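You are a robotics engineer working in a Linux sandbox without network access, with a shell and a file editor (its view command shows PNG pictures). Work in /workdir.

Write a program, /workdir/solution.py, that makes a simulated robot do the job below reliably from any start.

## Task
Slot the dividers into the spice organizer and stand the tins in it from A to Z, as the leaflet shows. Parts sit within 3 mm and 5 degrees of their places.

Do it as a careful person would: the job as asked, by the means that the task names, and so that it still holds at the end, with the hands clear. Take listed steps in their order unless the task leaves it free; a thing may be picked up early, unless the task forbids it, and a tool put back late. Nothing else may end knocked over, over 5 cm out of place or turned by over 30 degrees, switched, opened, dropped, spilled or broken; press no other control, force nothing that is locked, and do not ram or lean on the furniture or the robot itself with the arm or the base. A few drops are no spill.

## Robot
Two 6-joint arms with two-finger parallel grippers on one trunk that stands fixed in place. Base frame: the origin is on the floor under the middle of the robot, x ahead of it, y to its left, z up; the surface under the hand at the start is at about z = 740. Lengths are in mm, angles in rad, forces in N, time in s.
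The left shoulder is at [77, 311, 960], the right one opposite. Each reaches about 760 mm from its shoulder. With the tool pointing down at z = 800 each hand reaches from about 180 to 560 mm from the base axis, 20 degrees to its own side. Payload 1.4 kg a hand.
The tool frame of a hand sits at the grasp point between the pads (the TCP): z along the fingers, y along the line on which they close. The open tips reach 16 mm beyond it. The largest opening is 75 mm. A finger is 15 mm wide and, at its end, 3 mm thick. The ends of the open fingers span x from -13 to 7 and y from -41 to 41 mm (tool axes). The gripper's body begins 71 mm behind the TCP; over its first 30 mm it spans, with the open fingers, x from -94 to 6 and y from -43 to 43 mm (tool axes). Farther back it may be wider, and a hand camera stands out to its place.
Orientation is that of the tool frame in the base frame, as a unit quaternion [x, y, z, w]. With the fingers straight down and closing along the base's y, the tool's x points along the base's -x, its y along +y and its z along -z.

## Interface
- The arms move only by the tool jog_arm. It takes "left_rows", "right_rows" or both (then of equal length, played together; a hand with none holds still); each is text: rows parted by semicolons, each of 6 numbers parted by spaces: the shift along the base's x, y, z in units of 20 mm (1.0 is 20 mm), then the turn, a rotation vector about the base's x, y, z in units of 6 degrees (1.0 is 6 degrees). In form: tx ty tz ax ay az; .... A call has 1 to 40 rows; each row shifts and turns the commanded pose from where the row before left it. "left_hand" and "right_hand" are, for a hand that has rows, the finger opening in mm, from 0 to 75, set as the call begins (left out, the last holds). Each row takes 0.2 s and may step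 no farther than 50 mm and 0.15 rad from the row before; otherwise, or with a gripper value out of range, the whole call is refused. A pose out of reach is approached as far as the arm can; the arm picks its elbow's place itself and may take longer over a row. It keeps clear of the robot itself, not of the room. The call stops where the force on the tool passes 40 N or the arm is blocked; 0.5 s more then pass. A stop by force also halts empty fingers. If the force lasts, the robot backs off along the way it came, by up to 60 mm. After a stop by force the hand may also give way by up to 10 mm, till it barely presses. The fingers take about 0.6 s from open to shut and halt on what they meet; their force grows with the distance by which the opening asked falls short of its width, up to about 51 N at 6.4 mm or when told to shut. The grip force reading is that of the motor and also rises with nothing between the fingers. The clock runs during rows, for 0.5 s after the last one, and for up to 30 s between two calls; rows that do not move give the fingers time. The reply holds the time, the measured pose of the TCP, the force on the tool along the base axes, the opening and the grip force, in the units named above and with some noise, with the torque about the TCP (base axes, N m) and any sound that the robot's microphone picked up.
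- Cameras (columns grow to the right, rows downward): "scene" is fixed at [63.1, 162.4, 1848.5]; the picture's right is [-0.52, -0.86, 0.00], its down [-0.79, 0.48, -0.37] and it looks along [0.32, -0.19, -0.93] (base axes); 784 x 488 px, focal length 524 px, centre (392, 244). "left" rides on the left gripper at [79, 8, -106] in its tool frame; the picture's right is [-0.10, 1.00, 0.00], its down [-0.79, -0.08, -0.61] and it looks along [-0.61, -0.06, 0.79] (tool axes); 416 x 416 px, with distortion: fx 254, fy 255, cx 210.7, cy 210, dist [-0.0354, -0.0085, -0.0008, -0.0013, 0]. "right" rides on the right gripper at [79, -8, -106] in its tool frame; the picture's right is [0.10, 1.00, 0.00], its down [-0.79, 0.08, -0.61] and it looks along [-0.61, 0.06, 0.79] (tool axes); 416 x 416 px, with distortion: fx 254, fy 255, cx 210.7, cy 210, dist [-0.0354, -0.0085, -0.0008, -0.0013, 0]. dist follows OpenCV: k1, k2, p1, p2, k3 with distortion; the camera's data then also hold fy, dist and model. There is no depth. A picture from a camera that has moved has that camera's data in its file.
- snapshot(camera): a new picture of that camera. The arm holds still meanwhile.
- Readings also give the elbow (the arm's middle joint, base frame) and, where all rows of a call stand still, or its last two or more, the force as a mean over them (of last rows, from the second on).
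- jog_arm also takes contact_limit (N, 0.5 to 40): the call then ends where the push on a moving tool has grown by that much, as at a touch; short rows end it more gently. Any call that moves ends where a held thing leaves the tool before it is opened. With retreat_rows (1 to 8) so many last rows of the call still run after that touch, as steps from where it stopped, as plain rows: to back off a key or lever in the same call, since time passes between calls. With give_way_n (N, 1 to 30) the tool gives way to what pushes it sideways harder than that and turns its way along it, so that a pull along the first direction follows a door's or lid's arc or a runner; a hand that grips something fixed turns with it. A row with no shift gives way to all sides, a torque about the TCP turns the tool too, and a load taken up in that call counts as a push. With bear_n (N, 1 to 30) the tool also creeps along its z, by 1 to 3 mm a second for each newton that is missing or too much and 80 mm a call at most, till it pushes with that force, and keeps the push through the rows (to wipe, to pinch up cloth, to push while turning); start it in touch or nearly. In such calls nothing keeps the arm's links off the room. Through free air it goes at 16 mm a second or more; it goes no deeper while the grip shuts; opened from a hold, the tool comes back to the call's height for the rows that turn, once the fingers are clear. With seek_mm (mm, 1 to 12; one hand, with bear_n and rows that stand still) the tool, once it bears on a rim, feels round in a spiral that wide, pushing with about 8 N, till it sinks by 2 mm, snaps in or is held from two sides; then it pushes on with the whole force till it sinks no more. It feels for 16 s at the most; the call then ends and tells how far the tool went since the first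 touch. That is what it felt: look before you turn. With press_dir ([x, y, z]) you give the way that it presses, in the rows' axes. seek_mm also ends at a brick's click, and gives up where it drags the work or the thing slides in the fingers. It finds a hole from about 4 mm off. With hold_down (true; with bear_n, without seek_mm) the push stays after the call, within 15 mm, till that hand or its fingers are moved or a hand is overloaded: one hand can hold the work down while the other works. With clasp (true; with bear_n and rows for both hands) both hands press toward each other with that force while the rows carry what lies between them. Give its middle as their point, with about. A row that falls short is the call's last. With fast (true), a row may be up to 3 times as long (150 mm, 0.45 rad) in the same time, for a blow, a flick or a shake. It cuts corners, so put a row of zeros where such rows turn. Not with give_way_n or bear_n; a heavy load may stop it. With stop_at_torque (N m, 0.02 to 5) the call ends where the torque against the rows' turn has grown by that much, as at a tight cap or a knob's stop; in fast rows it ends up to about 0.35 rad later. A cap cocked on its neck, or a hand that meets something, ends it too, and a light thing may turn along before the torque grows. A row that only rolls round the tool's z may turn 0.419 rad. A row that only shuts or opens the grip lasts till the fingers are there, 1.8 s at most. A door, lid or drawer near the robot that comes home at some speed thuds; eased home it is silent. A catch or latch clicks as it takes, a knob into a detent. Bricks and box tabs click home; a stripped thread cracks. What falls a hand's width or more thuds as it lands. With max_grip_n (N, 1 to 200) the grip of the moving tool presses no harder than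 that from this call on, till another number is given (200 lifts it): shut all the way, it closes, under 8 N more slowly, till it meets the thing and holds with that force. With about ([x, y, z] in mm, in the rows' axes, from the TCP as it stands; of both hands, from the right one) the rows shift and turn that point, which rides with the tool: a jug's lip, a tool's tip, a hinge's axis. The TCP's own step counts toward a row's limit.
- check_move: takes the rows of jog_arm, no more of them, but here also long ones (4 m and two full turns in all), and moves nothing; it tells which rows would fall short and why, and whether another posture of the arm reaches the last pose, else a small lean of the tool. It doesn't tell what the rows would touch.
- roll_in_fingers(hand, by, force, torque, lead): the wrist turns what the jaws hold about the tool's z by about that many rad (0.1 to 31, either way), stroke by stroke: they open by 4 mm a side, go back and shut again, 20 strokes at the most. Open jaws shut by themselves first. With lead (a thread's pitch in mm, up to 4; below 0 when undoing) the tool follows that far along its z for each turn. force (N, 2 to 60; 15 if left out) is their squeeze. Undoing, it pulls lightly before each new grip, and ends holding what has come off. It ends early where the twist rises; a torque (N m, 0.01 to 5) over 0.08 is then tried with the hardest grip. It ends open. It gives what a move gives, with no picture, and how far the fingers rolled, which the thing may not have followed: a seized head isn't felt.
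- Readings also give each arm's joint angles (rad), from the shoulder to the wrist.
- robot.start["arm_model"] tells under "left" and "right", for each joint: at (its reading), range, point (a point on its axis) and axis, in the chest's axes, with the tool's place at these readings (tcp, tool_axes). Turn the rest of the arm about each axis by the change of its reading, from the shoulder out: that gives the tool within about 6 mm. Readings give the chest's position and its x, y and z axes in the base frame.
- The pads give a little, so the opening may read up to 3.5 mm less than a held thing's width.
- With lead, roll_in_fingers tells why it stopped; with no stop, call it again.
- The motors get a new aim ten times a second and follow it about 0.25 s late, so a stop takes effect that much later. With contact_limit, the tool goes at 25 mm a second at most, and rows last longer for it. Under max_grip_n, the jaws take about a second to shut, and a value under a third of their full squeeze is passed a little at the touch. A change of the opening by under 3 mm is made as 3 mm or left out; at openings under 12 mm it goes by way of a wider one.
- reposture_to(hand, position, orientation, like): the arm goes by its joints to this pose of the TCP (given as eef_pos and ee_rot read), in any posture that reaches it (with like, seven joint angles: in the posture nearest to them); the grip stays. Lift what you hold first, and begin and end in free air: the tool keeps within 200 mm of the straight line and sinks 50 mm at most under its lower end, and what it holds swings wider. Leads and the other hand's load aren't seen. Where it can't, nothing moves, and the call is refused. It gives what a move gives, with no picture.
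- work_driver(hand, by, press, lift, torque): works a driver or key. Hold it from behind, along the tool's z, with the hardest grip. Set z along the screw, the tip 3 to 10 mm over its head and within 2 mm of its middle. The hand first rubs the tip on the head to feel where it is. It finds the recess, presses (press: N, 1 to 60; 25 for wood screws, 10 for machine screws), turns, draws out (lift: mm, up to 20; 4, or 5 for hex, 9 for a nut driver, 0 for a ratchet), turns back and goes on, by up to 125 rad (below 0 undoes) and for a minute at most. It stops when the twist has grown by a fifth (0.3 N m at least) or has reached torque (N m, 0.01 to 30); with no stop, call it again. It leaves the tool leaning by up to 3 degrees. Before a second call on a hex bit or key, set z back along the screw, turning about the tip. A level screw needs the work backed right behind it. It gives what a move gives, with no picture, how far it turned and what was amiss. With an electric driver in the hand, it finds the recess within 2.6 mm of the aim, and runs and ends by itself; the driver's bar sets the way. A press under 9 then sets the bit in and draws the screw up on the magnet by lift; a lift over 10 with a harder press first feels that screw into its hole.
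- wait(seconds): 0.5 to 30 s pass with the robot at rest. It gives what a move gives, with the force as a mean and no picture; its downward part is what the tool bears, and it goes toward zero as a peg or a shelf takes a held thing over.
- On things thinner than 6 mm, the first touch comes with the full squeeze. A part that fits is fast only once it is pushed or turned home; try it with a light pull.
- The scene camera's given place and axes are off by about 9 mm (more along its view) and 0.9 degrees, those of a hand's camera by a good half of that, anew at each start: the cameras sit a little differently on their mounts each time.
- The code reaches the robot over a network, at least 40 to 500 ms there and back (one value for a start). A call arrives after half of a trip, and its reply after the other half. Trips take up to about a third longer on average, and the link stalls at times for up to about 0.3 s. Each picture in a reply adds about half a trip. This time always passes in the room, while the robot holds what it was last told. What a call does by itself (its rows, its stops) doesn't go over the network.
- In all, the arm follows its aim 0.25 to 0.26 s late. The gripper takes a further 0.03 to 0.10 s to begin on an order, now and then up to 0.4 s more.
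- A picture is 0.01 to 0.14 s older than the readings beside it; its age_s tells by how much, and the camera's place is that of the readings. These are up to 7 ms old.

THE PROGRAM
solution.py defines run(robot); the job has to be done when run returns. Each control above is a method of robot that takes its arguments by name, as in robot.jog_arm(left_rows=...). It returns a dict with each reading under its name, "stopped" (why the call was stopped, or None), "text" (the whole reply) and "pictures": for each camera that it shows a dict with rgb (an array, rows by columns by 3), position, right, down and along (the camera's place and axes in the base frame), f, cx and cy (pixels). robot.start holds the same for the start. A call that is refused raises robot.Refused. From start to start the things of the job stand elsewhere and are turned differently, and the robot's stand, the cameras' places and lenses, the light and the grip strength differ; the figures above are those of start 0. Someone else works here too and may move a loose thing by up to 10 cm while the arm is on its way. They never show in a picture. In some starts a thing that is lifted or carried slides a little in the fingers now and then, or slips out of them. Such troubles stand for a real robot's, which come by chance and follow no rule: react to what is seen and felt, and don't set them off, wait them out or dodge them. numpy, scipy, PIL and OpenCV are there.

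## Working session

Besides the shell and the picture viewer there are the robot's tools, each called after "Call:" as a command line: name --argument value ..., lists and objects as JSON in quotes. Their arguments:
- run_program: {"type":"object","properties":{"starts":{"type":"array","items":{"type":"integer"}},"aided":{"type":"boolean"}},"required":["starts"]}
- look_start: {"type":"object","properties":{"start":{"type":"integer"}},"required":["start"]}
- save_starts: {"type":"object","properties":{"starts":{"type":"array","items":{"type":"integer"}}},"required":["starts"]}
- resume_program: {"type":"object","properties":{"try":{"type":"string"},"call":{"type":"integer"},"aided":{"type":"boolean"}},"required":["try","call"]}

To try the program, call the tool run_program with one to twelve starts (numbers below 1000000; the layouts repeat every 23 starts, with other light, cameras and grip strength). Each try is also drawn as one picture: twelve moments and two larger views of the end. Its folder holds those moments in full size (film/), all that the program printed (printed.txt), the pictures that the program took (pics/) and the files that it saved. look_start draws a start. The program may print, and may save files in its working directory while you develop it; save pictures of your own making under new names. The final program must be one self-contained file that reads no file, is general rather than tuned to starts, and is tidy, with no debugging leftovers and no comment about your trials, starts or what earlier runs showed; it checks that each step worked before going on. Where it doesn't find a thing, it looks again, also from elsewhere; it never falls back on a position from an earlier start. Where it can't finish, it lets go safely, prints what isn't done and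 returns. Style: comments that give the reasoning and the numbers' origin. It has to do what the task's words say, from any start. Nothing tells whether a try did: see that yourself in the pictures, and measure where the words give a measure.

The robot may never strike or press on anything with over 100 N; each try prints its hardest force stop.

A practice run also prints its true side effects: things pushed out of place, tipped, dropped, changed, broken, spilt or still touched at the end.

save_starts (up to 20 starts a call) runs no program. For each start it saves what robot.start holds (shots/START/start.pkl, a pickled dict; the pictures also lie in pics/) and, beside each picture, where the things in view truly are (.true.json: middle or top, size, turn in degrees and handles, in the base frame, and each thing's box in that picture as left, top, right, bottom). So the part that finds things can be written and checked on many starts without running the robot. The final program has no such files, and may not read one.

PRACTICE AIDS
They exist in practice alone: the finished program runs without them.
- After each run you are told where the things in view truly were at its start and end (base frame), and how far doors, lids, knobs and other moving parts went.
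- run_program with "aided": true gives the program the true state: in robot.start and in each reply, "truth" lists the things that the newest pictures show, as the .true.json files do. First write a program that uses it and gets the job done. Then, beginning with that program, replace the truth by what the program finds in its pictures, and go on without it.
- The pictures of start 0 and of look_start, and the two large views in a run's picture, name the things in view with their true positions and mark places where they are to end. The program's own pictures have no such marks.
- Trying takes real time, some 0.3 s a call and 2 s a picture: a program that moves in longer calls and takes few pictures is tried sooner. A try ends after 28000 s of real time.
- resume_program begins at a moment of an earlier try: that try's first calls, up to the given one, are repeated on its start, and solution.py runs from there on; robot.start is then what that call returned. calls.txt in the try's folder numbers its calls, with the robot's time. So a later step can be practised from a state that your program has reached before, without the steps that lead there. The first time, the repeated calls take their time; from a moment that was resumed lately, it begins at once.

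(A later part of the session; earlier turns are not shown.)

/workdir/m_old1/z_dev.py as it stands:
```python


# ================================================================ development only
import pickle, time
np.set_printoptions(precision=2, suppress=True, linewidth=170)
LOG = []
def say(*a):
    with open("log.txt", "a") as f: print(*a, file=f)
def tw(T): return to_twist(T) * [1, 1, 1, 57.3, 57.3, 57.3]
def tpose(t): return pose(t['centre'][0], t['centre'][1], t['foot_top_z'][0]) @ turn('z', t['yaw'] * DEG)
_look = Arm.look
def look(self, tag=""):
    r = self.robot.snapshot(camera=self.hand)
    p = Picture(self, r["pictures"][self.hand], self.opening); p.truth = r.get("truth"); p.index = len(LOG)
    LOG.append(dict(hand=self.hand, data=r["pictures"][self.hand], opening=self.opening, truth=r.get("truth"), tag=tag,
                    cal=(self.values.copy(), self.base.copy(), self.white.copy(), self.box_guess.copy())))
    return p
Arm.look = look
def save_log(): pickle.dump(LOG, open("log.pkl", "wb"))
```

```bash
cd /workdir && cat m/k_main.py m/z_dev.py
```

```text
# ---------------------------------------------------------------- choosing hand, grip and way

@dataclass
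class Handling:
    """How one kind of part is held."""
    grips: np.ndarray            # tool poses in the part's frame
    costs: np.ndarray            # how awkward each grip is in itself
    yaws: np.ndarray             # the turns about its upright that leave it the same
    wide: float                  # the opening in the open
    narrow: float                # the opening in the organizer
    moves: list                  # the poses through which it goes on its way in, from its place


def divider_handling(shape, offsets):
    offsets, leans = np.array(list(product(offsets, range(0, 46, 5)))).T
    moves = [over_slot(shape.half[0], stop) for stops in threading(shape.half[0]) for stop in stops]
    return Handling(np.array([grip_at(x, 25, lean) for x, lean in zip(offsets, leans)]),
                    np.abs(offsets) / 10 + ((leans - 10) / 25) ** 2, np.array([0, np.pi]), 20, 14, moves)


def tin_handling():
    """The pads go 12 mm below the lid, so that the tips stay above the dividers. Leaning reaches farther."""
    offsets, leans = np.array([(0, lean) for lean in range(0, 71, 5)] + [(4, 65), (4, 70)]).T
    return Handling(np.array([grip_at(x, TIN_HEIGHT - 12, lean) for x, lean in zip(offsets, leans)]),
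                    offsets / 2 + (leans / 35) ** 2, np.arange(0, 360, 7.5) * DEG, 56, 48, [pose(z=95)])


# A short divider is best held by its middle. The long one is held between two of the short ones.
HANDLING = {SHORT_SHAPE: divider_handling(SHORT_SHAPE, (0, 15, 28)),
            LONG_SHAPE: divider_handling(LONG_SHAPE, (-22, -27, -32, 23, 28, 33)), TIN_SHAPE: tin_handling()}
RELAY_COST = 6.0                 # for setting a part down on the way


def bare_spots(bench, part, most=16):
    """Places between the arms on which the part could stand clear of all else."""
    grid, room = bench.bare
    things = np.array([other.pose[:2, 3] for other in bench.parts if other.pose is not None] + [bench.box[:2, 3]])
    along = np.linspace(-1, 1, 9)[:, None] * [part.shape.half[0] - part.shape.half[1], 0, 0]
    points = grid[::3, ::3][(room[::3, ::3] > 20) & (grid[::3, ::3, 0] > min(things[:, 0].min(), 300))]
    spots, solids, needed = [], bench.solids(but=[part]), part.shape.half[1] + 10
    for point in sorted(points, key=lambda point: max(np.linalg.norm(point - shoulder(hand)) for hand in SIDE)):
        if len(spots) < most and all(apart(pose(*point), spot) > 40 for spot in spots):
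            for heading in np.arange(0, 180, 180 if part.shape is TIN_SHAPE else 30) * DEG:
                foot = apply(pose(*point) @ turn("z", heading), along)
                cells = np.clip(np.rint((foot - grid[0, 0])[:, :2] / BARE_STEP).astype(int), 0, np.array(room.shape) - 1)
                if min(room[tuple(cells.T)].min(), *(solid.distance(foot).min() - 12 for solid in solids)) > needed:
                    spots.append(pose(*point) @ turn("z", heading))
    return spots


@dataclass
class Move:
    cost: float
    arm: Arm
    grip: np.ndarray
    start: np.ndarray            # the part's pose, turned so that the grip fits it
    goal: np.ndarray             # the same where it is to stand next
    final: bool = True           # whether that is in the organizer


def plan(arms, bench, part, home):
    """The cheapest next move: straight to the part's place, or first to a spot from which it gets there."""
    how, solids = HANDLING[part.shape], bench.solids(but=[part])

    def costs_at(place, moves=()):
        opening = how.narrow if within(bench.box, BOX_HALF, place[:3, 3]) else how.wide
        return [grip_costs(arm, place, how.yaws, how.grips, opening, solids, moves) for arm in arms]

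    def cheapest(taking, placing):
        costs = [first + then + how.costs for (first, _), (then, _) in zip(taking, placing)]
        k, grip = np.unravel_index(np.argmin(costs), np.shape(costs))
        return Move(costs[k][grip], arms[k], how.grips[grip], taking[k][1][grip], placing[k][1][grip])

    taking, placing = costs_at(part.pose), costs_at(bench.box @ home, how.moves)
    for arm, (costs, _) in zip(arms, taking):
        if any(holder.part is part for holder in arms):          # then hand and grip are given
            costs[:] = np.inf
        if arm.part is part:
            costs[np.argmin([np.linalg.norm(to_twist(arm.held @ grip) * [1, 1, 1, 99, 99, 99]) for grip in how.grips])] = 0
    best = cheapest(taking, placing)
    for spot in bare_spots(bench, part) if best.cost > RELAY_COST + 2 else ():
        there = costs_at(spot)
        move = cheapest(taking, there)
        move.cost, move.final = move.cost + RELAY_COST + cheapest(there, placing).cost, False
        best = min(best, move, key=lambda option: option.cost)
    if not np.isfinite(best.cost):
        raise Trouble(f"neither arm can bring the {part.name} to its place")
    say('PLAN', part.name, best.arm.hand, 'lean', round(np.arccos(-best.grip[2, 2]) / DEG), 'x', apply(best.grip, PAD)[0].round(), 'cost', round(best.cost, 1), best.final or best.goal[:2, 3], part.pose[:2, 3])
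    return best


# ---------------------------------------------------------------- the job

TOLERANCE = 2.2                  # of the task's 3 mm; the rest is left for the error of measuring


def is_placed(part, home):
    return part.home is not None and apart(part.home, home) < TOLERANCE


def bring(arms, bench, part, home):
    """Bring a part to its place in the organizer. After any trouble, look again and choose anew."""
    how, box_moved = HANDLING[part.shape], False
    for _ in range(10):
        try:
            if box_moved:
                find_box_again(arms, bench)
            if part.lost:
                search(arms, bench, part)
            box_moved, move = False, plan(arms, bench, part, home)
            if move.arm.part is None:
                inside = within(bench.box, BOX_HALF, part.pose[:3, 3])
                take(move.arm, part, move.start, move.grip, how.narrow if inside else how.wide)
            if move.final:
                put = stand_in if part.shape is TIN_SHAPE else slot_in
                put(move.arm, inverse(bench.box) @ move.goal, how.narrow)
            else:
                set_down(move.arm, move.goal, how.wide)
            if is_placed(part, home):
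                return
        except Trouble as trouble:
            print(f"{trouble}; looking again")
            say('TROUBLE', trouble)
            box_moved = isinstance(trouble, BoxMoved)
            for arm in arms:
                arm.rise()
    raise Trouble(f"the {part.name} could not be brought to its place")


def steps_of(bench):
    """The name of each part with its place in the organizer's frame, in the leaflet's order."""
    grooves = [pose(x, 0, BOX_FLOOR) @ turn("z", np.pi / 2) for x in GROOVES]
    grooves.sort(key=lambda home: -(bench.box @ home)[1, 3])
    # Seen from the name plate, A to G fill the back row and M to T the front row, from left to right.
    cells = [pose(CELL * column, CELL * row, BOX_FLOOR) for row in (0.5, -0.5) for column in np.arange(-2.5, 3)]
    return list(zip([part.name for part in bench.parts], grooves + [pose(z=BOX_FLOOR)] + cells))


def open_steps(bench):
    return [(name, home) for name, home in steps_of(bench)
            if not any(part.name == name and is_placed(part, home) for part in bench.parts)]


def assemble(arms, bench):
    for name, home in open_steps(bench):
        alike = [part for part in bench.parts if part.name == name]
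        part = min(alike, key=lambda part: (part.home is not None, part.lost or False, part.lost or part.pose[0, 3]))
        checkpoint(arms, part.name)
        bring(arms, bench, part, home)


def set_up(robot):
    bench = Bench()
    bench.parts = ([Part("short divider", SHORT_SHAPE) for _ in GROOVES] + [Part("long divider", LONG_SHAPE)]
                   + [Part(f"{spice} tin", TIN_SHAPE) for spice in SPICES])
    arms = [Arm(robot, hand, bench) for hand in SIDE]
    arms[0].other, arms[1].other = arms[1], arms[0]
    return arms, bench


def run(robot):
    arms, bench = set_up(robot)
    survey(arms, bench)
    assemble(arms, bench)
    for arm in arms:
        arm.park()


# ================================================================ development only
import pickle, time, sys
np.set_printoptions(precision=2, suppress=True, linewidth=170)
LOG = []
def say(*a):
    with open("log.txt", "a") as f: print(*a, file=f)
def tw(T): return to_twist(T) * [1, 1, 1, 57.3, 57.3, 57.3]
def tpose(t): return pose(t['centre'][0], t['centre'][1], t['foot_top_z'][0]) @ turn('z', t['yaw'] * DEG)
def look(self, tag=""):
    r = self.robot.snapshot(camera=self.hand); f = sys._getframe(1); tag = f.f_code.co_name + "<" + f.f_back.f_code.co_name
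    p = Picture(self, r["pictures"][self.hand], self.opening)
    if self.part is not None: p.cover_part(self.part.shape, p.tool @ self.held)
    p.truth = r.get("truth"); p.index = len(LOG); b = self.bench
    LOG.append(dict(hand=self.hand, data=r["pictures"][self.hand], opening=self.opening, truth=r.get("truth"), tag=tag, held=self.held, part=self.part and b.parts.index(self.part), box=b.box, leaflet=b.leaflet,
                    parts=[(q.pose, q.lost, q.home) for q in b.parts], cal=(self.values.copy(), self.base.copy(), self.white.copy(), self.box_guess.copy())))
    return p
Arm.look = look
def save_log(): pickle.dump(LOG, open("log.pkl", "wb"))
_play = Arm.play
CALLS = []
def play(self, path, rest=2, opening=None, touching=False, **options):
    want = forward(self.hand, path[-1]) if len(path) and np.isfinite(path).all() else self.command
    try: out = _play(self, path, rest, opening, touching, **options)
    except Trouble as e:
        say('!! at call', self.robot.n, 'z', self.tool[:3, 3], e, '|', self.reply['stopped'], '|', [l for l in self.reply['text'].splitlines() if 'sound' in l or 'thud' in l]); raise
    if out: say('!! stop', self.robot.n, out[:150])
    lag = self.reading[:3, 3] - want[:3, 3]; ang = np.linalg.norm(to_twist(inverse(want) @ self.reading)[3:]) / DEG
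    text = " | ".join(l for l in self.reply["text"].splitlines() if not l.startswith(("clock", "left_", "right_", "chest", "truth", "left joints", "right joints")))
    f = sys._getframe(1)
    while f.f_code.co_name in ("slide", "grip", "settle"): f = f.f_back
    with open("moves.txt", "a") as o: print(f"#{self.robot.n} {self.reply['clock']:.0f}", self.hand[0], f.f_code.co_name, len(path), "T" if touching else "", "lag", lag.round(1), round(ang, 1), "F", self.force, "w", self.opening, out or "", text[:300], file=o)
    return out
Arm.play = play
class Counting:
    def __init__(self, robot): self._r, self.n, self.start, self.Refused = robot, 0, robot.start, robot.Refused
    def __getattr__(self, name):
        f = getattr(self._r, name)
        def call(**kw):
            self.n += 1
            return f(**kw)
        return call
def checkpoint(arms, note=""):
    a = arms[0]; bench = a.bench
    st = dict(arms=[{k: getattr(x, k) for k in ("values", "covariance", "base", "white", "box_guess", "command", "held")} | dict(part=bench.parts.index(x.part) if x.part else None) for x in arms],
              box=bench.box, leaflet=bench.leaflet, bare=bench.bare, parts=[(p.pose, p.lost, p.home) for p in bench.parts])
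    pickle.dump(st, open(f"cp{a.robot.n}.pkl", "wb")); say("CHECKPOINT", a.robot.n, note, 'pic', len(LOG), 't', round(max(x.reply['clock'] for x in arms)))
def restore(robot, file):
    st = pickle.load(open(file, "rb")); arms, bench = set_up(robot); bench.box, bench.leaflet, bench.bare = st["box"], st["leaflet"], st["bare"]
    for p, v in zip(bench.parts, st["parts"]): p.pose, p.lost, p.home = v
    for x, d in zip(arms, st["arms"]):
        d = dict(d); k = d.pop("part"); x.__dict__.update(d); x.part = None if k is None else bench.parts[k]
    return arms, bench
_run = run
def run(robot):
    try: main(Counting(robot))
    except Trouble as e: say('TROUBLE FINAL', e)
    finally: save_log()
def main(robot): _run(robot)
```

```bash
cd /workdir && cat m/g_motion.py m/f_plan.py
```

```text
# ---------------------------------------------------------------- moving an arm

class Trouble(Exception):
    """A step did not go as planned; the caller looks again and decides what to do."""


class BoxMoved(Trouble):
    """The organizer is not where it was."""


def between(start, end, shift_step, turn_step=4 * DEG):
    """Poses on the straight way from start (left out) to end."""
    shift, rotation = end[:3, 3] - start[:3, 3], to_twist(inverse(start) @ end)[3:]
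    count = int(max(1, np.ceil(np.linalg.norm(shift) / shift_step), np.ceil(np.linalg.norm(rotation) / turn_step)))
    return [pose(*shift * k) @ start @ from_twist(np.r_[0, 0, 0, rotation * k]) for k in np.linspace(0, 1, count + 1)[1:]]


class Arm(Calibration):
    """One arm. All poses are true ones; the calibration turns them into what the motors are told."""

    def __init__(self, robot, hand, bench):
        super().__init__(hand)
        self.robot, self.bench, self.reply = robot, bench, robot.start
        self.command = self.reading          # rows count from the last command, not from the reading
        self.part, self.held = None, None    # what the hand holds, and its pose in the tool frame
        self.other = None                    # the other arm

    @property
    def reading(self):
        return frame(Rotation.from_quat(self.reply[self.hand + "_ee_rot"]).as_matrix(), self.reply[self.hand + "_eef_pos"])

    @property
    def tool(self):
        """Where the tool has got to."""
        return self.tool_at(joints_for(self.hand, self.reading))

    @property
    def aim(self):
        """Where the tool was last told to be."""
        return self.tool_at(joints_for(self.hand, self.command))

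    @property
    def opening(self):
        return self.reply[self.hand + "_gripper_width"]

    @property
    def force(self):
        return np.array(self.reply[self.hand + "_force"])

    def look(self):
        """A new picture, in which what the hand holds is left out."""
        picture = Picture(self, self.robot.snapshot(camera=self.hand)["pictures"][self.hand], self.opening)
        if self.part is not None:
            picture.cover_part(self.part.shape, picture.tool @ self.held)
        return picture

    def play(self, path, rest=2, opening=None, touching=False, **options):
        """Go through a list of joint readings, then rest for some rows. Tells why it stopped early, if it did.

        In free air the next move counts from where the tool came to rest. While it is touching something
        it counts from the command, so that the soft joints keep up their push.
        """
        if not np.isfinite(path).all():
            raise Trouble(f"the {self.hand} arm cannot reach")
        commands = [self.command] + [forward(self.hand, joints) for joints in path]
        commands += commands[-1:] * rest
        if opening is not None:
            options[self.hand + "_hand"] = float(opening)
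        for first in range(0, len(commands) - 1, 40):
            part = commands[first:first + 41]
            rows = [np.r_[(b[:3, 3] - a[:3, 3]) / 20, to_twist(b @ inverse(a))[3:] / (6 * DEG)]
                    for a, b in zip(part, part[1:])]
            text = "; ".join(" ".join(f"{value:.5f}" for value in row) for row in rows)
            self.reply = self.robot.jog_arm(**{self.hand + "_rows": text}, **options)
            stopped = self.reply["stopped"] or ("out of reach" in self.reply["text"] and "out of reach")
            if stopped:
                break
        self.command = commands[-1] if touching and not stopped else self.reading
        if self.part is not None and ("left the tool" in (stopped or "") or self.opening < self.part.shape.half[1] / 2.5):
            part, self.part = self.part, None
            part.pose, part.lost = pose(z=TABLE_Z - (self.tool @ self.held)[2, 3]) @ levelled(self.tool @ self.held), True
            raise Trouble(f"the {part.name} slipped out of the fingers")
        return stopped

    def line(self, stops, step):
        return [self.joints_for(at) for a, b in zip(stops, stops[1:]) for at in between(a, b, step)]

    def arc(self, start, goal):
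        """The way on which all joints turn evenly, so that none leaves its range; it starts and ends softly."""
        start, end = self.joints_for(start), self.joints_for(goal)
        if not np.isfinite([start, end]).all():
            raise Trouble(f"the {self.hand} arm cannot reach")
        for count in range(1, 200):
            share = np.linspace(0, 1, count + 1)[:, None]
            path = start + (end - start) * (share - np.sin(2 * np.pi * share) / (3 * np.pi))
            tools = forward(self.hand, path)
            steps = np.abs([to_twist(inverse(a) @ b) for a, b in zip(tools, tools[1:])])
            if np.linalg.norm(steps[:, :3], axis=1).max() < 40 and np.linalg.norm(steps[:, 3:], axis=1).max() < 0.14:
                return list(path[1:])

    def slide(self, *goals, step=15.0, **options):
        """Go to each of the tool poses in a straight line."""
        return self.play(self.line([self.aim, *goals], step), **options)

    def settle(self, goal, step=8.0, tolerance=0.7):
        """Go to a pose in free air, and make up for what the joints' friction leaves over."""
        for _ in range(3):
            self.slide(goal, step=step)
            if np.linalg.norm((self.tool - goal)[:3, 3]) < tolerance:
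                break

    def grip(self, opening, **options):
        return self.play([], rest=5, opening=opening, **options)

    def spheres(self):
        """The outline of the hand and of what it holds."""
        spheres = hand_spheres(self.opening)
        if self.part is not None:
            (length, width), height = self.part.shape.half, self.part.shape.height
            points = list(product(np.linspace(-length, length, int(length / 12) + 2), (-width, width), (0, height)))
            spheres = np.vstack([spheres, np.c_[apply(self.held, points), np.zeros(len(points))]])
        return spheres

    def obstacles(self):
        """What stands on the table, and endlessly tall blocks round the other arm, its hand and its load."""
        tool, spheres = self.other.tool, self.other.spheres()
        upright = pose(*tool[:2, 3], TABLE_Z) @ turn("z", yaw_of(tool))
        centres = apply(inverse(upright) @ tool, spheres[:, :3])[:, :2]
        low, high = (centres - spheres[:, 3:]).min(0), (centres + spheres[:, 3:]).max(0)
        hand = Solid(upright @ pose(*(low + high) / 2), (high - low) / 2, np.inf, 30.0)
        return self.bench.solids(but=(self.part, self.other.part)) + [hand, links_of(self.other.hand, tool)]

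    def raised(self, tool, extra=0.0):
        """The pose above this one in which hand and load pass over all tins."""
        spheres = self.spheres()
        lowest = (apply(tool, spheres[:, :3])[:, 2] - spheres[:, 3]).min()
        return pose(z=max(0, CRUISE_Z + extra - lowest)) @ tool

    def drawn_in(self, tool, radius):
        """The pose turned upright and drawn back towards the shoulder, short of the leaflet."""
        out = tool[:2, 3] - shoulder(self.hand)[:2]
        heading = np.arctan2(out[1], out[0])
        yaw = heading + np.clip(wrapped(yaw_of(tool) - heading), -1.2, 1.2)
        place = shoulder(self.hand)[:2] + out * min(1, radius / np.linalg.norm(out))
        return self.raised(hand_pose([*place, tool[2, 3]], yaw, 0.6 * np.arccos(-tool[2, 2])), 25)

    def route(self, goal):
        """A way up, over and down to a tool pose, and its smallest gap: the first of a few that keeps well clear."""
        start, solids, best = self.aim, self.obstacles(), ([], -np.inf)
        for extra, radius in ((0, None), (25, None), (50, None), (0, 440), (0, 360), (0, 280)):
            stops = [self.raised(start, extra), self.raised(goal, extra)]
            if radius:
                stops[1:1] = self.drawn_in(start, radius), self.drawn_in(goal, radius)
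            if joint_room(self.joints_for(np.array(stops[1:]))).min() < 0 or np.isnan(self.joints_for(stops[0])).any():
                continue
            over = [joints for a, b in zip(stops, stops[1:]) for joints in self.arc(a, b)]
            gap = arm_clearance(self.hand, np.array([self.tool_at(joints) for joints in over]), self.spheres(), solids).min()
            if gap > best[1]:
                best = self.line([start, stops[0]], 20) + over + self.line([stops[-1], goal], 15), gap
            if gap > 14:
                break
        return best

    def travel(self, goal, make_way=True, **options):
        """Go to a tool pose through free air; the other arm makes way if need be."""
        path, gap = self.route(goal)
        if gap < 14 and make_way and self.other.part is None:
            self.other.park()
            path, gap = self.route(goal)
        if gap < 2:
            raise Trouble(f"there is no free way for the {self.hand} arm")
        stopped = self.play(path, rest=3, **options)
        if stopped:
            raise Trouble(f"the {self.hand} arm was stopped on its way: {stopped}")

    def rise(self):
        """Go straight up until hand and load are above all tins."""
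        self.slide(self.raised(self.aim), step=12)

    def polar(self, radius, inward, z, lean):
        """A tool pose that faces away from the shoulder; inward is its heading towards the other arm, in degrees."""
        yaw = -SIDE[self.hand] * inward * DEG
        position = shoulder(self.hand) * [1, 1, 0] + [radius * np.cos(yaw), radius * np.sin(yaw), z]
        return hand_pose(position, yaw, lean * DEG)

    def park(self):
        """Wait at the robot's side, out of the other arm's way."""
        rest = self.polar(250, -45, 970, 0)
        if np.linalg.norm((self.tool - rest)[:3, 3]) > 30:
            self.travel(rest, make_way=False)

    def view(self, point, distance, aside, lean):
        """A picture of the point from about this distance, aside and lean (degrees); None if it is out of reach."""
        outward = np.arctan2(*(point - shoulder(self.hand))[1::-1])
        tool = viewpoint(self, point, distance, outward + aside * DEG, lean * DEG, self.bench.solids(but=[self.part]))
        if tool is None:
            return None
        self.travel(tool, opening=None if self.part else 75)
        return self.look()


# ---------------------------------------------------------------- what stands where, and room for the hand

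@dataclass(eq=False)
class Part:
    name: str
    shape: object
    pose: np.ndarray = None      # where it was last seen or put
    lost: bool = True            # whether it has to be looked for
    home: np.ndarray = None      # its place in the organizer's frame, once it sits there


@dataclass
class Solid:
    """An upright block with rounded corners; the pose is that of the middle of its foot."""
    pose: np.ndarray
    half: np.ndarray
    height: float
    rounding: float = 0.0

    def distance(self, points):
        local = apply(inverse(self.pose), points)
        x, y = np.moveaxis(np.abs(local[..., :2]) - self.half + self.rounding, -1, 0)
        aside = np.hypot(np.maximum(x, 0), np.maximum(y, 0)) + np.minimum(np.maximum(x, y), 0) - self.rounding
        above = local[..., 2] - self.height
        return np.hypot(np.maximum(aside, 0), np.maximum(above, 0)) + np.minimum(np.maximum(aside, above), 0)


# The deck on which the arms stand, as far as check_move keeps a hand away from it.
DECK = Solid(pose(z=TABLE_Z), np.array([150.0, 430.0]), 107.0)


@dataclass
class Bench:
    """All that is known to stand on the table."""
    box: np.ndarray = None
    leaflet: np.ndarray = None
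    parts: list = field(default_factory=list)
    bare: tuple = None           # what plain_table found

    def move_box(self, place):
        self.box = pose(*place[:2, 3], TABLE_Z) @ turn("z", heading_of(place))
        for part in self.parts:
            if part.home is not None:
                part.pose = self.box @ part.home

    def solids(self, but=()):
        solids = [Solid(part.pose, part.shape.half, part.shape.height, part.shape.rounding)
                  for part in self.parts if part not in but and part.pose is not None]
        if self.box is not None:
            wall = (BOX_WALL + GROOVE_DEPTH) / 2
            for axis, side in product(np.eye(2), (1, -1)):
                solids.append(Solid(self.box @ pose(*side * axis * (BOX_HALF - wall)), np.where(axis, wall, BOX_HALF), BOX_RIM))
        if self.leaflet is not None:         # with its stand behind it, and 8 mm to spare all round
            solids.append(Solid(self.leaflet @ LeafletShape.LEAN @ pose(30), np.array([38, LeafletShape.HALF + 8]),
                                LeafletShape.HEIGHT + 8))
        return solids + [DECK]


def hand_spheres(opening):
    """Spheres (x, y, z, radius) in the tool frame that outline fingers, body and camera, as the other hand sees them."""
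    spheres = [(85, 8, -116, 14), (85, -8, -116, 14), (50, 0, -116, 12), (-44, 0, -140, 40), (-44, 0, -220, 45)]
    spheres += [(x, y, -85, 16) for x in (-80, -44, -8) for y in (-35, 0, 35)]
    for z in np.arange(16, -57, -6):
        front = np.interp(-z, -FINGER_INNER[:, 2], FINGER_INNER[:, 0]) - max(0, -40 - z)
        thickness = np.interp(-z, -FINGER_OUTER[:3, 2], FINGER_OUTER[:3, 1])
        spheres += [(x, side * (opening / 2 + out), z, 0)
                    for x in np.linspace(front, 5.5, 4) for out in (0, thickness) for side in (1, -1)]
    return np.array(spheres, float)


def clearance(tools, spheres, solids):
    """For each pose of a stack, the smallest gap between the spheres and the solids or a tray's rim."""
    centres = apply(tools, spheres[:, :3])
    gaps = centres[..., 2] - TABLE_Z - TRAY_FLOOR
    low, high = centres.reshape(-1, 3).min(0) - 80, centres.reshape(-1, 3).max(0) + 80
    for solid in solids:
        if np.linalg.norm(solid.pose[:2, 3] - np.clip(solid.pose[:3, 3], low, high)[:2]) < np.linalg.norm(solid.half):
            gaps = np.minimum(gaps, solid.distance(centres))
    return (gaps - spheres[:, 3]).min(-1)


LINK_RADIUS = 50.0


def links_of(hand, tool):
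    """An endlessly tall block round the arm's links: they lie in the upright plane through shoulder and wrist."""
    span = (tool @ inverse(WRIST_TO_TOOL))[:2, 3] - shoulder(hand)[:2]
    middle = pose(*shoulder(hand)[:2] + span / 2, TABLE_Z) @ turn("z", np.arctan2(span[1], span[0]))
    return Solid(middle, np.array([np.linalg.norm(span) / 2 + LINK_RADIUS, LINK_RADIUS]), np.inf, LINK_RADIUS)


def arm_clearance(hand, tools, spheres, solids):
    """The same as clearance, and also between the arm's links and whatever is endlessly tall."""
    wrists = (tools @ inverse(WRIST_TO_TOOL))[..., None, :3, 3]
    links = wrists + np.linspace(0, 0.7, 8)[:, None] * (shoulder(hand) - wrists)
    gaps = [solid.distance(links).min(-1) - LINK_RADIUS for solid in solids if solid.height == np.inf]
    return np.min([clearance(tools, spheres, solids), *gaps], 0)


def posture_cost(arm, tools):
    """Low where the joints are far from their limits and the wrist is straight; endless out of reach."""
    joints = arm.joints_for(tools)
    room = joint_room(joints)
    cost = 3 * np.exp(-np.maximum(room, 0) / 0.12) + 0.3 * joints[..., 4] ** 2 + 0.15 * joints[..., 5] ** 2
    return np.where(room > 0.04, cost, np.inf)


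def grip_costs(arm, place, yaws, grips, opening, solids, moves=()):
    """For each grip on a thing at this place, the cost of the best of the yaws, and the place turned by that yaw.

    The arm has to reach the thing there, above it, and after each of the moves in the thing's frame.
    All things stand on the table and the hand comes from above, so its lowest pose is the tightest.
    """
    places = place @ turn("z", yaws)
    tools = places[:, None] @ grips
    costs = np.max([posture_cost(arm, places[:, None] @ move @ grips) for move in (pose(), pose(z=60), *moves)], 0)
    fine = np.isfinite(costs)
    if fine.any():
        gaps = clearance(tools[fine], hand_spheres(opening), solids)
        costs[fine] += np.where(gaps > 1, 5 * np.exp(-np.maximum(gaps, 0) / 5), np.inf)
    return costs.min(0), places[costs.argmin(0)]


SIGHT = np.array([-np.sin(20 * DEG), 0, np.cos(20 * DEG)])      # the middle of the view that the gripper leaves free


def viewpoint(arm, point, distance, yaw, lean, solids, margin=20):
    """The free tool pose nearest to the one that shows the point from this distance, yaw and lean."""
    further, turned, leans = np.meshgrid(np.arange(0, 161, 20), np.arange(-90, 91, 10) * DEG, np.arange(0, 61, 7.5) * DEG)
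    hands = hand_pose(np.zeros(3), yaw + turned, leans)
    aimed = arm.mount[:3, 3] + (distance + further)[..., None] * SIGHT
    tools = pose(*np.moveaxis(point - (hands[..., :3, :3] @ aimed[..., None])[..., 0], -1, 0)) @ hands
    costs = posture_cost(arm, tools) + (further / 50) ** 2 + (turned / (20 * DEG)) ** 2 + ((leans - lean) / (20 * DEG)) ** 2
    for best in np.argsort(costs, axis=None)[:np.isfinite(costs).sum()]:
        tool = tools.reshape(-1, 4, 4)[best]
        spheres = hand_spheres(75)
        lowest = (apply(tool, spheres[:, :3])[:, 2] - spheres[:, 3]).min()
        if lowest > CRUISE_Z and arm_clearance(arm.hand, tool, spheres, solids) > margin:
            return tool
    return None
```

```bash
cd /workdir && cat m/h_survey.py m/j_divider.py
```

```text
# ---------------------------------------------------------------- looking over the table

# Tool poses (radius, heading inward, height, lean) that are safe before anything is known, and whose
# pictures together show an arm's half of the table.
SWEEP = ((190, -30, 1000, 0), (190, 30, 1000, 0), (330, 28, 1020, 10), (430, 22, 1020, 25),
         (430, -2, 1020, 25), (430, -26, 1020, 25), (330, -22, 1020, 10))
# Views of the organizer (distance, aside, lean) that bend every joint differently.
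CLOSE_VIEWS = ((260, 50, 0), (230, 70, 25), (240, 0, 30), (240, -60, 20), (240, -50, 0))


def calibrate(arm):
    """Sweep over the table, then look closely at the organizer. Returns the pictures."""
    arm.forget()
    arm.other.park()
    pictures = []
    for view in SWEEP:
        arm.travel(arm.polar(*view), opening=75)
        pictures.append(arm.look())
    arm.learn_white(pictures)
    arm.learn_fingers(pictures)
    scores, guesses = zip(*[guess_box(picture.develop()) for picture in pictures])
    distant = [picture for picture, score in zip(pictures, scores) if score > 250]      # a whole organizer scores 800
    if not distant:
        raise Trouble(f"the {arm.hand} hand does not see the organizer")
    arm.box_guess = guesses[np.argmax(scores)]
    close = [arm.view(arm.box[:3, 3] + [0, 0, 40], *view) for view in CLOSE_VIEWS]
    close = [picture for picture in close if picture is not None]
    if len(close) < 4 or np.sort(arm.learn_box(close, distant))[1] < 0.3:
        raise Trouble(f"the {arm.hand} hand's pictures of the organizer do not agree")
    say('CAL', arm.hand, np.round([f.share for f in arm.box_fits.values()], 2), arm.values[:6] / DEG, round(arm.values[16], 1))
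    return pictures + close


def line_up(left, right):
    """Shift each arm's world so that both have the organizer at one place, and return that place."""
    shift, angle = (right.box - left.box)[:3, 3], wrapped(heading_of(right.box) - heading_of(left.box), np.pi)
    say('LINEUP', shift, angle / DEG)
    if np.linalg.norm(shift) > 40 or abs(angle) > 6 * DEG:       # more than the joints' offsets can explain
        raise Trouble("the organizer was moved between the two arms' looks")
    box = pose(*shift / 2) @ left.box @ turn("z", angle / 2)
    for arm in (left, right):
        arm.base = box @ turn("z", np.pi * np.round((heading_of(arm.box) - heading_of(box)) / np.pi)) @ inverse(arm.box)
    return box


def assign(parts, places, votes):
    """Give the places that were found to the parts that match them best. Votes has a row for each place.

    A part most likely stands where it stood; it takes good evidence to move one that nobody misses.
    """
    trust = [3 if part.pose is not None and apart(part.pose, place) < 16 else 1 if part.lost else 0.4
             for place in places for part in parts]
    scores = np.reshape(np.ravel(votes) * trust, (len(places), len(parts)))
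    for at, which in zip(*linear_sum_assignment(-scores)):
        if scores[at, which] > 0.1:
            if parts[which].lost or apart(parts[which].pose, places[at]) > 8: say('  SEEN', parts[which].name, places[at][:3, 3], 'vote', round(np.reshape(votes, scores.shape)[at, which], 2), 'other', np.delete(np.reshape(votes, scores.shape)[at], which).max(initial=0).round(2), '' if parts[which].pose is None else round(apart(parts[which].pose, places[at])))
            parts[which].pose, parts[which].lost = places[at], False


def notice_tins(bench, pictures):
    """Bring the places of the loose tins that these pictures show up to date."""
    tins = [part for part in bench.parts if part.shape is TIN_SHAPE]
    loose = [k for k, tin in enumerate(tins) if tin.home is None]
    sightings = [seen for seen in merged(pictures, [sight_tins(picture, bench.leaflet) for picture in pictures])
                 if all(tin.home is None or apart(tin.pose, seen.pose) > 25 for tin in tins)]
    assign([tins[k] for k in loose], [seen.pose for seen in sightings], [seen.votes[loose] for seen in sightings])


def notice_dividers(bench, pictures):
    """The same for the loose dividers; the long one first, since a piece of it looks like a short one."""
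    grid, wood = red_wood_map(pictures)
    wood[within(bench.box, BOX_HALF, grid)] = 0
    for shape in (LONG_SHAPE, SHORT_SHAPE):
        loose = [part for part in bench.parts if part.shape is shape and part.home is None]
        found = find_dividers(pictures, grid, wood, shape, len(loose))
        assign(loose, [place for place, _ in found], [[vote] * len(loose) for _, vote in found])
        for part in loose:
            if not part.lost:
                wood[within(part.pose, shape.half + 10, grid)] = 0


def nearest_arm(arms, point):
    return min(arms, key=lambda arm: np.linalg.norm(point - shoulder(arm.hand)))


def look_around(arms, point):
    """Pictures of a place from three sides."""
    pictures = [nearest_arm(arms, point).view(point, 300, aside, 10) for aside in (55, 0, -55)]
    return [picture for picture in pictures if picture is not None]


def survey(arms, bench):
    """Calibrate both arms and find all things."""
    bench.box = None
    pictures = [picture for arm in arms for picture in calibrate(arm)]
    box = line_up(*arms)
    pictures = [picture.develop() for picture in pictures]
    bench.move_box(plate_side(pictures, box))
    bench.leaflet, bench.bare = find_leaflet(pictures), plain_table(pictures)
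    notice_tins(bench, pictures)
    notice_dividers(bench, pictures)
    # The short dividers stand close behind each other and hide one another from most sides.
    shorts = [part for part in bench.parts if part.shape is SHORT_SHAPE and not part.lost]
    if 0 < len(shorts) < len(GROOVES):
        middle = np.median([part.pose[:3, 3] for part in shorts], 0) + [0, 0, DIVIDER_HEIGHT / 2]
        notice_dividers(bench, pictures + look_around(arms, middle))


def search(arms, bench, part):
    """Look for a part where it was last seen, then all over the table."""
    notice = notice_tins if part.shape is TIN_SHAPE else notice_dividers
    last = (bench.box if part.pose is None else part.pose)[:3, 3] * [1, 1, 0] + [0, 0, TABLE_Z + 30]
    pictures = [] if part.pose is None else look_around(arms, last)
    if pictures:
        notice(bench, pictures)
    points = np.array(list(product((310, 470, 630), range(-620, 480, 155), [TABLE_Z + 30])))
    for point in sorted(points, key=lambda point: np.linalg.norm(point - last)):
        if not part.lost:
            return
        picture = nearest_arm(arms, point).view(point, 280, 0, 15)
        if picture is not None:
            pictures.append(picture)
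            notice(bench, [picture] if part.shape is TIN_SHAPE else pictures)
    if part.lost:
        raise Trouble(f"the {part.name} is nowhere to be seen")


def box_shape(bench, but=None):
    """The organizer with what sits in it."""
    contents = []
    for part in bench.parts:
        if part.home is not None and part is not but:
            square = pose(*part.home[:3, 3]) if part.shape is TIN_SHAPE else part.home
            corners = apply(square, corners_of((*-part.shape.half, 0), (*part.shape.half, part.shape.height)))
            contents.append((corners.min(0), corners.max(0)))
    return BoxShape(contents)


def locate_box(picture, bench, shift=3.0):
    """The organizer's pose as this picture has it, small tilts included: they make up for the arm's errors."""
    box, fit = locate(picture, bench.box, box_shape(bench), spread_of((shift, shift, 2), (0.5, 0.5, shift / 4)))
    if fit.share < 0.2 or fit.support < 30:
        raise BoxMoved("the organizer is not where it was")
    return box


def find_box_again(arms, bench):
    """Look for the organizer after somebody has moved it. It is taken not to have been turned round."""
    arm = next((arm for arm in arms if arm.part is not None), nearest_arm(arms, bench.box[:3, 3]))
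    for aside in (0, 40, -40):
        picture = arm.view(bench.box[:3, 3], 400, aside, 0)
        guess = None if picture is None else guess_box(picture)[1]
        if guess is None:
            continue
        guess = guess @ turn("z", np.pi * np.round((heading_of(bench.box) - heading_of(guess)) / np.pi))
        box, fit = locate(picture, guess, box_shape(bench), spread_of((8, 8, 2), (0.5, 0.5, 3)))
        if fit.share > 0.3:
            return bench.move_box(box)
    raise Trouble("the organizer is nowhere to be seen")


# ---------------------------------------------------------------- slotting the dividers in

def threading(half):
    """The stops of a divider on its way into the grooves: those for the first end, and those for the second.

    The grooves leave 0.3 mm of play, less than the arm can aim. But it gives way by 1 to 3 mm for each
    newton, so each end is pressed on the wall and wiped over its groove, at a slant so that one edge
    catches. A stop gives the first end's lower corner (x from the groove's back, y from its middle, z
    from the rim), then the divider's yaw, tilt and roll in degrees. A corner inside the wood means a push.
    """
    wide = 1 + (half - SHORT_HALF) / 220         # the farther from the wrist, the more an end lags
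    degree = 2 * half * DEG                      # how far one degree moves the second end
    first = [(-2.8, -3 * wide, 3, 4, 5, 7),                  # hover beside the groove,
             (-2.8, -3 * wide, -2.5, 4, 5, 7),               # land on the rim
             (-2.8, 7 * wide, -3, 6, 5, 7),                  # and wipe across.
             (1, 7 * wide, -4, 6, 5, 3),                     # If it has slipped off inwards, bear on the wall
             (1, -8 * wide, -4, 5.5, 5, 3),                  # and wipe back.
             (3, -1, -4, 2.5, 5, 3),
             (4, 0, -4, 4 * wide / degree, 8 / degree, 3)]   # At the groove's back, the second end is over its lips.
    second = [first[-1],
              (4, 0, -5, 4 * wide / degree, (3 - wide) / degree, 5),
              (4, 0, -5, -8 * wide / degree, (3 - wide) / degree, 5),
              (2, 0, -6, -2 / degree, 0, 1),
              (0.5, 0, -8, 0, 0, 0)]
    return np.array(first, float), np.array(second, float)


def over_slot(half, stop):
    """A divider's pose in its slot's frame at one of those stops."""
    (x, y, z), (yaw, tilt, roll) = stop[:3], stop[3:] * DEG
    return pose(half + x, y, SLOT_DEPTH + z) @ turn("z", yaw) @ turn("y", tilt) @ turn("x", -roll) @ pose(-half)


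def wipe(arm, slot, stops):
    """Lead the held divider through the stops, its ends moving by 1.5 mm a row at most."""
    half, rows = arm.part.shape.half[0], []
    for a, b in zip(stops, stops[1:]):
        way = max(np.abs(b - a).max(), np.abs(b - a)[3:5].max() * half * DEG)
        rows += list(np.linspace(a, b, int(way / 1.5) + 2)[1:])
    stopped = arm.play([arm.joints_for(slot @ over_slot(half, row) @ inverse(arm.held)) for row in rows],
                       rest=0, touching=True)
    return not stopped


def gauge(arm, doubt):
    """Measure how the divider sits in the fingers, and return the organizer's pose.

    The hand's own camera looks along the divider and tells only where it is sideways. The other hand's
    camera looks at its face and tells the rest. Both see the organizer, which ties them together.
    """
    own, side, shape, tool = arm.look(), arm.other.look(), arm.part.shape, arm.tool
    box = locate_box(own, arm.bench)
    arm.bench.move_box(box)
    side.cover_part(shape, tool @ arm.held)
    side.cover_hand(tool, arm.opening)
    seen_tool = locate_box(side, arm.bench) @ inverse(box) @ tool
    side.develop()
    side.cover_hand(seen_tool, arm.opening, sides=[np.sign(apply(inverse(tool), side.camera[:3, 3])[1])])
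    outside = Partly(shape, box_shape(arm.bench).blocks, inverse(box) @ tool @ arm.held)
    found, fit = locate(side, seen_tool @ arm.held, outside, sliding(arm, doubt))
    say('   filled', filled(side, found, shape))
    own.covered[:] = 0
    before_fingers = Partly(shape, [((-300, -20, -20), (12, 20, 60))], pose(-apply(inverse(arm.held), PAD)[0]))
    found, _ = locate(own, tool @ inverse(seen_tool) @ found, before_fingers,
                      spread_of((0.1, 0.4, 0.1), (0.3, 0.05, 0.3)), search=False)
    arm.held = inverse(tool) @ found
    return box


def corners_in(arm, slot):
    """Where the lower corners of both ends are: along the slot and across it from their places, and over the rim."""
    ends = np.outer([1, -1], [arm.part.shape.half[0], 0, 0])
    seen = apply(inverse(slot) @ arm.tool @ arm.held, ends) - ends - [0, 0, SLOT_DEPTH]
    say('  ends', seen.ravel().round(1), 'F', slot[:3, :3].T @ arm.force, 'held', tw(inverse(arm.held))[[0, 2]], round(np.arcsin(arm.held[2, 0]) / DEG, 1))
    return seen


def push_home(arm, slot):
    """Slide the threaded divider down to the floor, rocking it a little where it binds."""
    for depth in (18, 30, SLOT_DEPTH + 5):
        for rocking in range(3):
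            level = slot @ pose(z=SLOT_DEPTH - depth)
            rocks = [pose(x, y) @ turn("x", y * DEG) for x, y in ((2, 2), (-2, 2), (-2, -2), (2, -2))] * (rocking > 0)
            arm.slide(*[level @ rock @ inverse(arm.held) for rock in (*rocks, pose())], step=3, touching=True)
            height = (inverse(slot) @ arm.tool @ arm.held)[2, 3]
            say('  depth', depth, rocking, round(height, 1), arm.force)
            if height < max(SLOT_DEPTH - depth + 4, 1.5):
                break
        else:
            return False
    return True


def thread(arm, home):
    """One attempt to get both ends into their grooves and the divider down on the floor."""
    half = arm.part.shape.half[0]
    first, second = threading(half)
    arm.slide(gauge(arm, 3) @ home @ pose(z=4) @ over_slot(half, first[0]) @ inverse(arm.held), step=5)
    slot = gauge(arm, 1) @ home
    corners_in(arm, slot)
    arm.slide(slot @ over_slot(half, first[0]) @ inverse(arm.held), step=2, rest=0, touching=True)
    if wipe(arm, slot, first):
        slot = gauge(arm, 2) @ home
        x, _, z = corners_in(arm, slot)[0]
        if x > -2 and z < -2 and wipe(arm, slot, second):
            slot = gauge(arm, 2) @ home
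            if corners_in(arm, slot)[:, 2].max() < -3 and push_home(arm, slot):
                return True
    arm.slide(arm.tool, pose(z=12) @ arm.tool, slot @ pose(z=SLOT_DEPTH + 18) @ inverse(arm.held), step=4)
    return False


def post_watcher(arm, slot, margin):
    """Bring the other hand to where its camera looks at the held divider's face."""
    watcher, middle = arm.other, slot[:3, 3] + [0, 0, SLOT_DEPTH + 5]
    outward = np.arctan2(*(middle - shoulder(watcher.hand))[1::-1])
    facing = outward + wrapped(heading_of(slot) + np.pi / 2 - outward, np.pi)
    tool = viewpoint(watcher, middle, 270 + 0.3 * arm.part.shape.half[0], facing, 25 * DEG, watcher.obstacles(), margin)
    if tool is None:
        raise Trouble("the other hand cannot get a view of the divider")
    say('watch', round(yaw_of(tool) / DEG), round(facing / DEG), round(np.arccos(-tool[2, 2]) / DEG), round(np.linalg.norm((tool @ arm.other.mount)[:3, 3] - middle)))
    watcher.travel(tool, make_way=False, opening=75)


def slot_in(arm, home, opening):
    """Thread the held divider into its grooves and let it go."""
    bench = arm.bench
    arm.travel(bench.box @ home @ pose(z=SLOT_DEPTH + 18) @ inverse(arm.held))
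    for attempt in range(4):
        if attempt % 2 == 0:
            post_watcher(arm, bench.box @ home, 25 + 5 * attempt)
        ok = thread(arm, home)
        say('RESULT', arm.part.name, attempt, ok)
        if ok:
            corners_in(arm, gauge(arm, 1.5) @ home)
            let_go(arm, opening, home)
            return bench.move_box(bench.box)
    raise Trouble(f"the {arm.part.name} does not go in")
```

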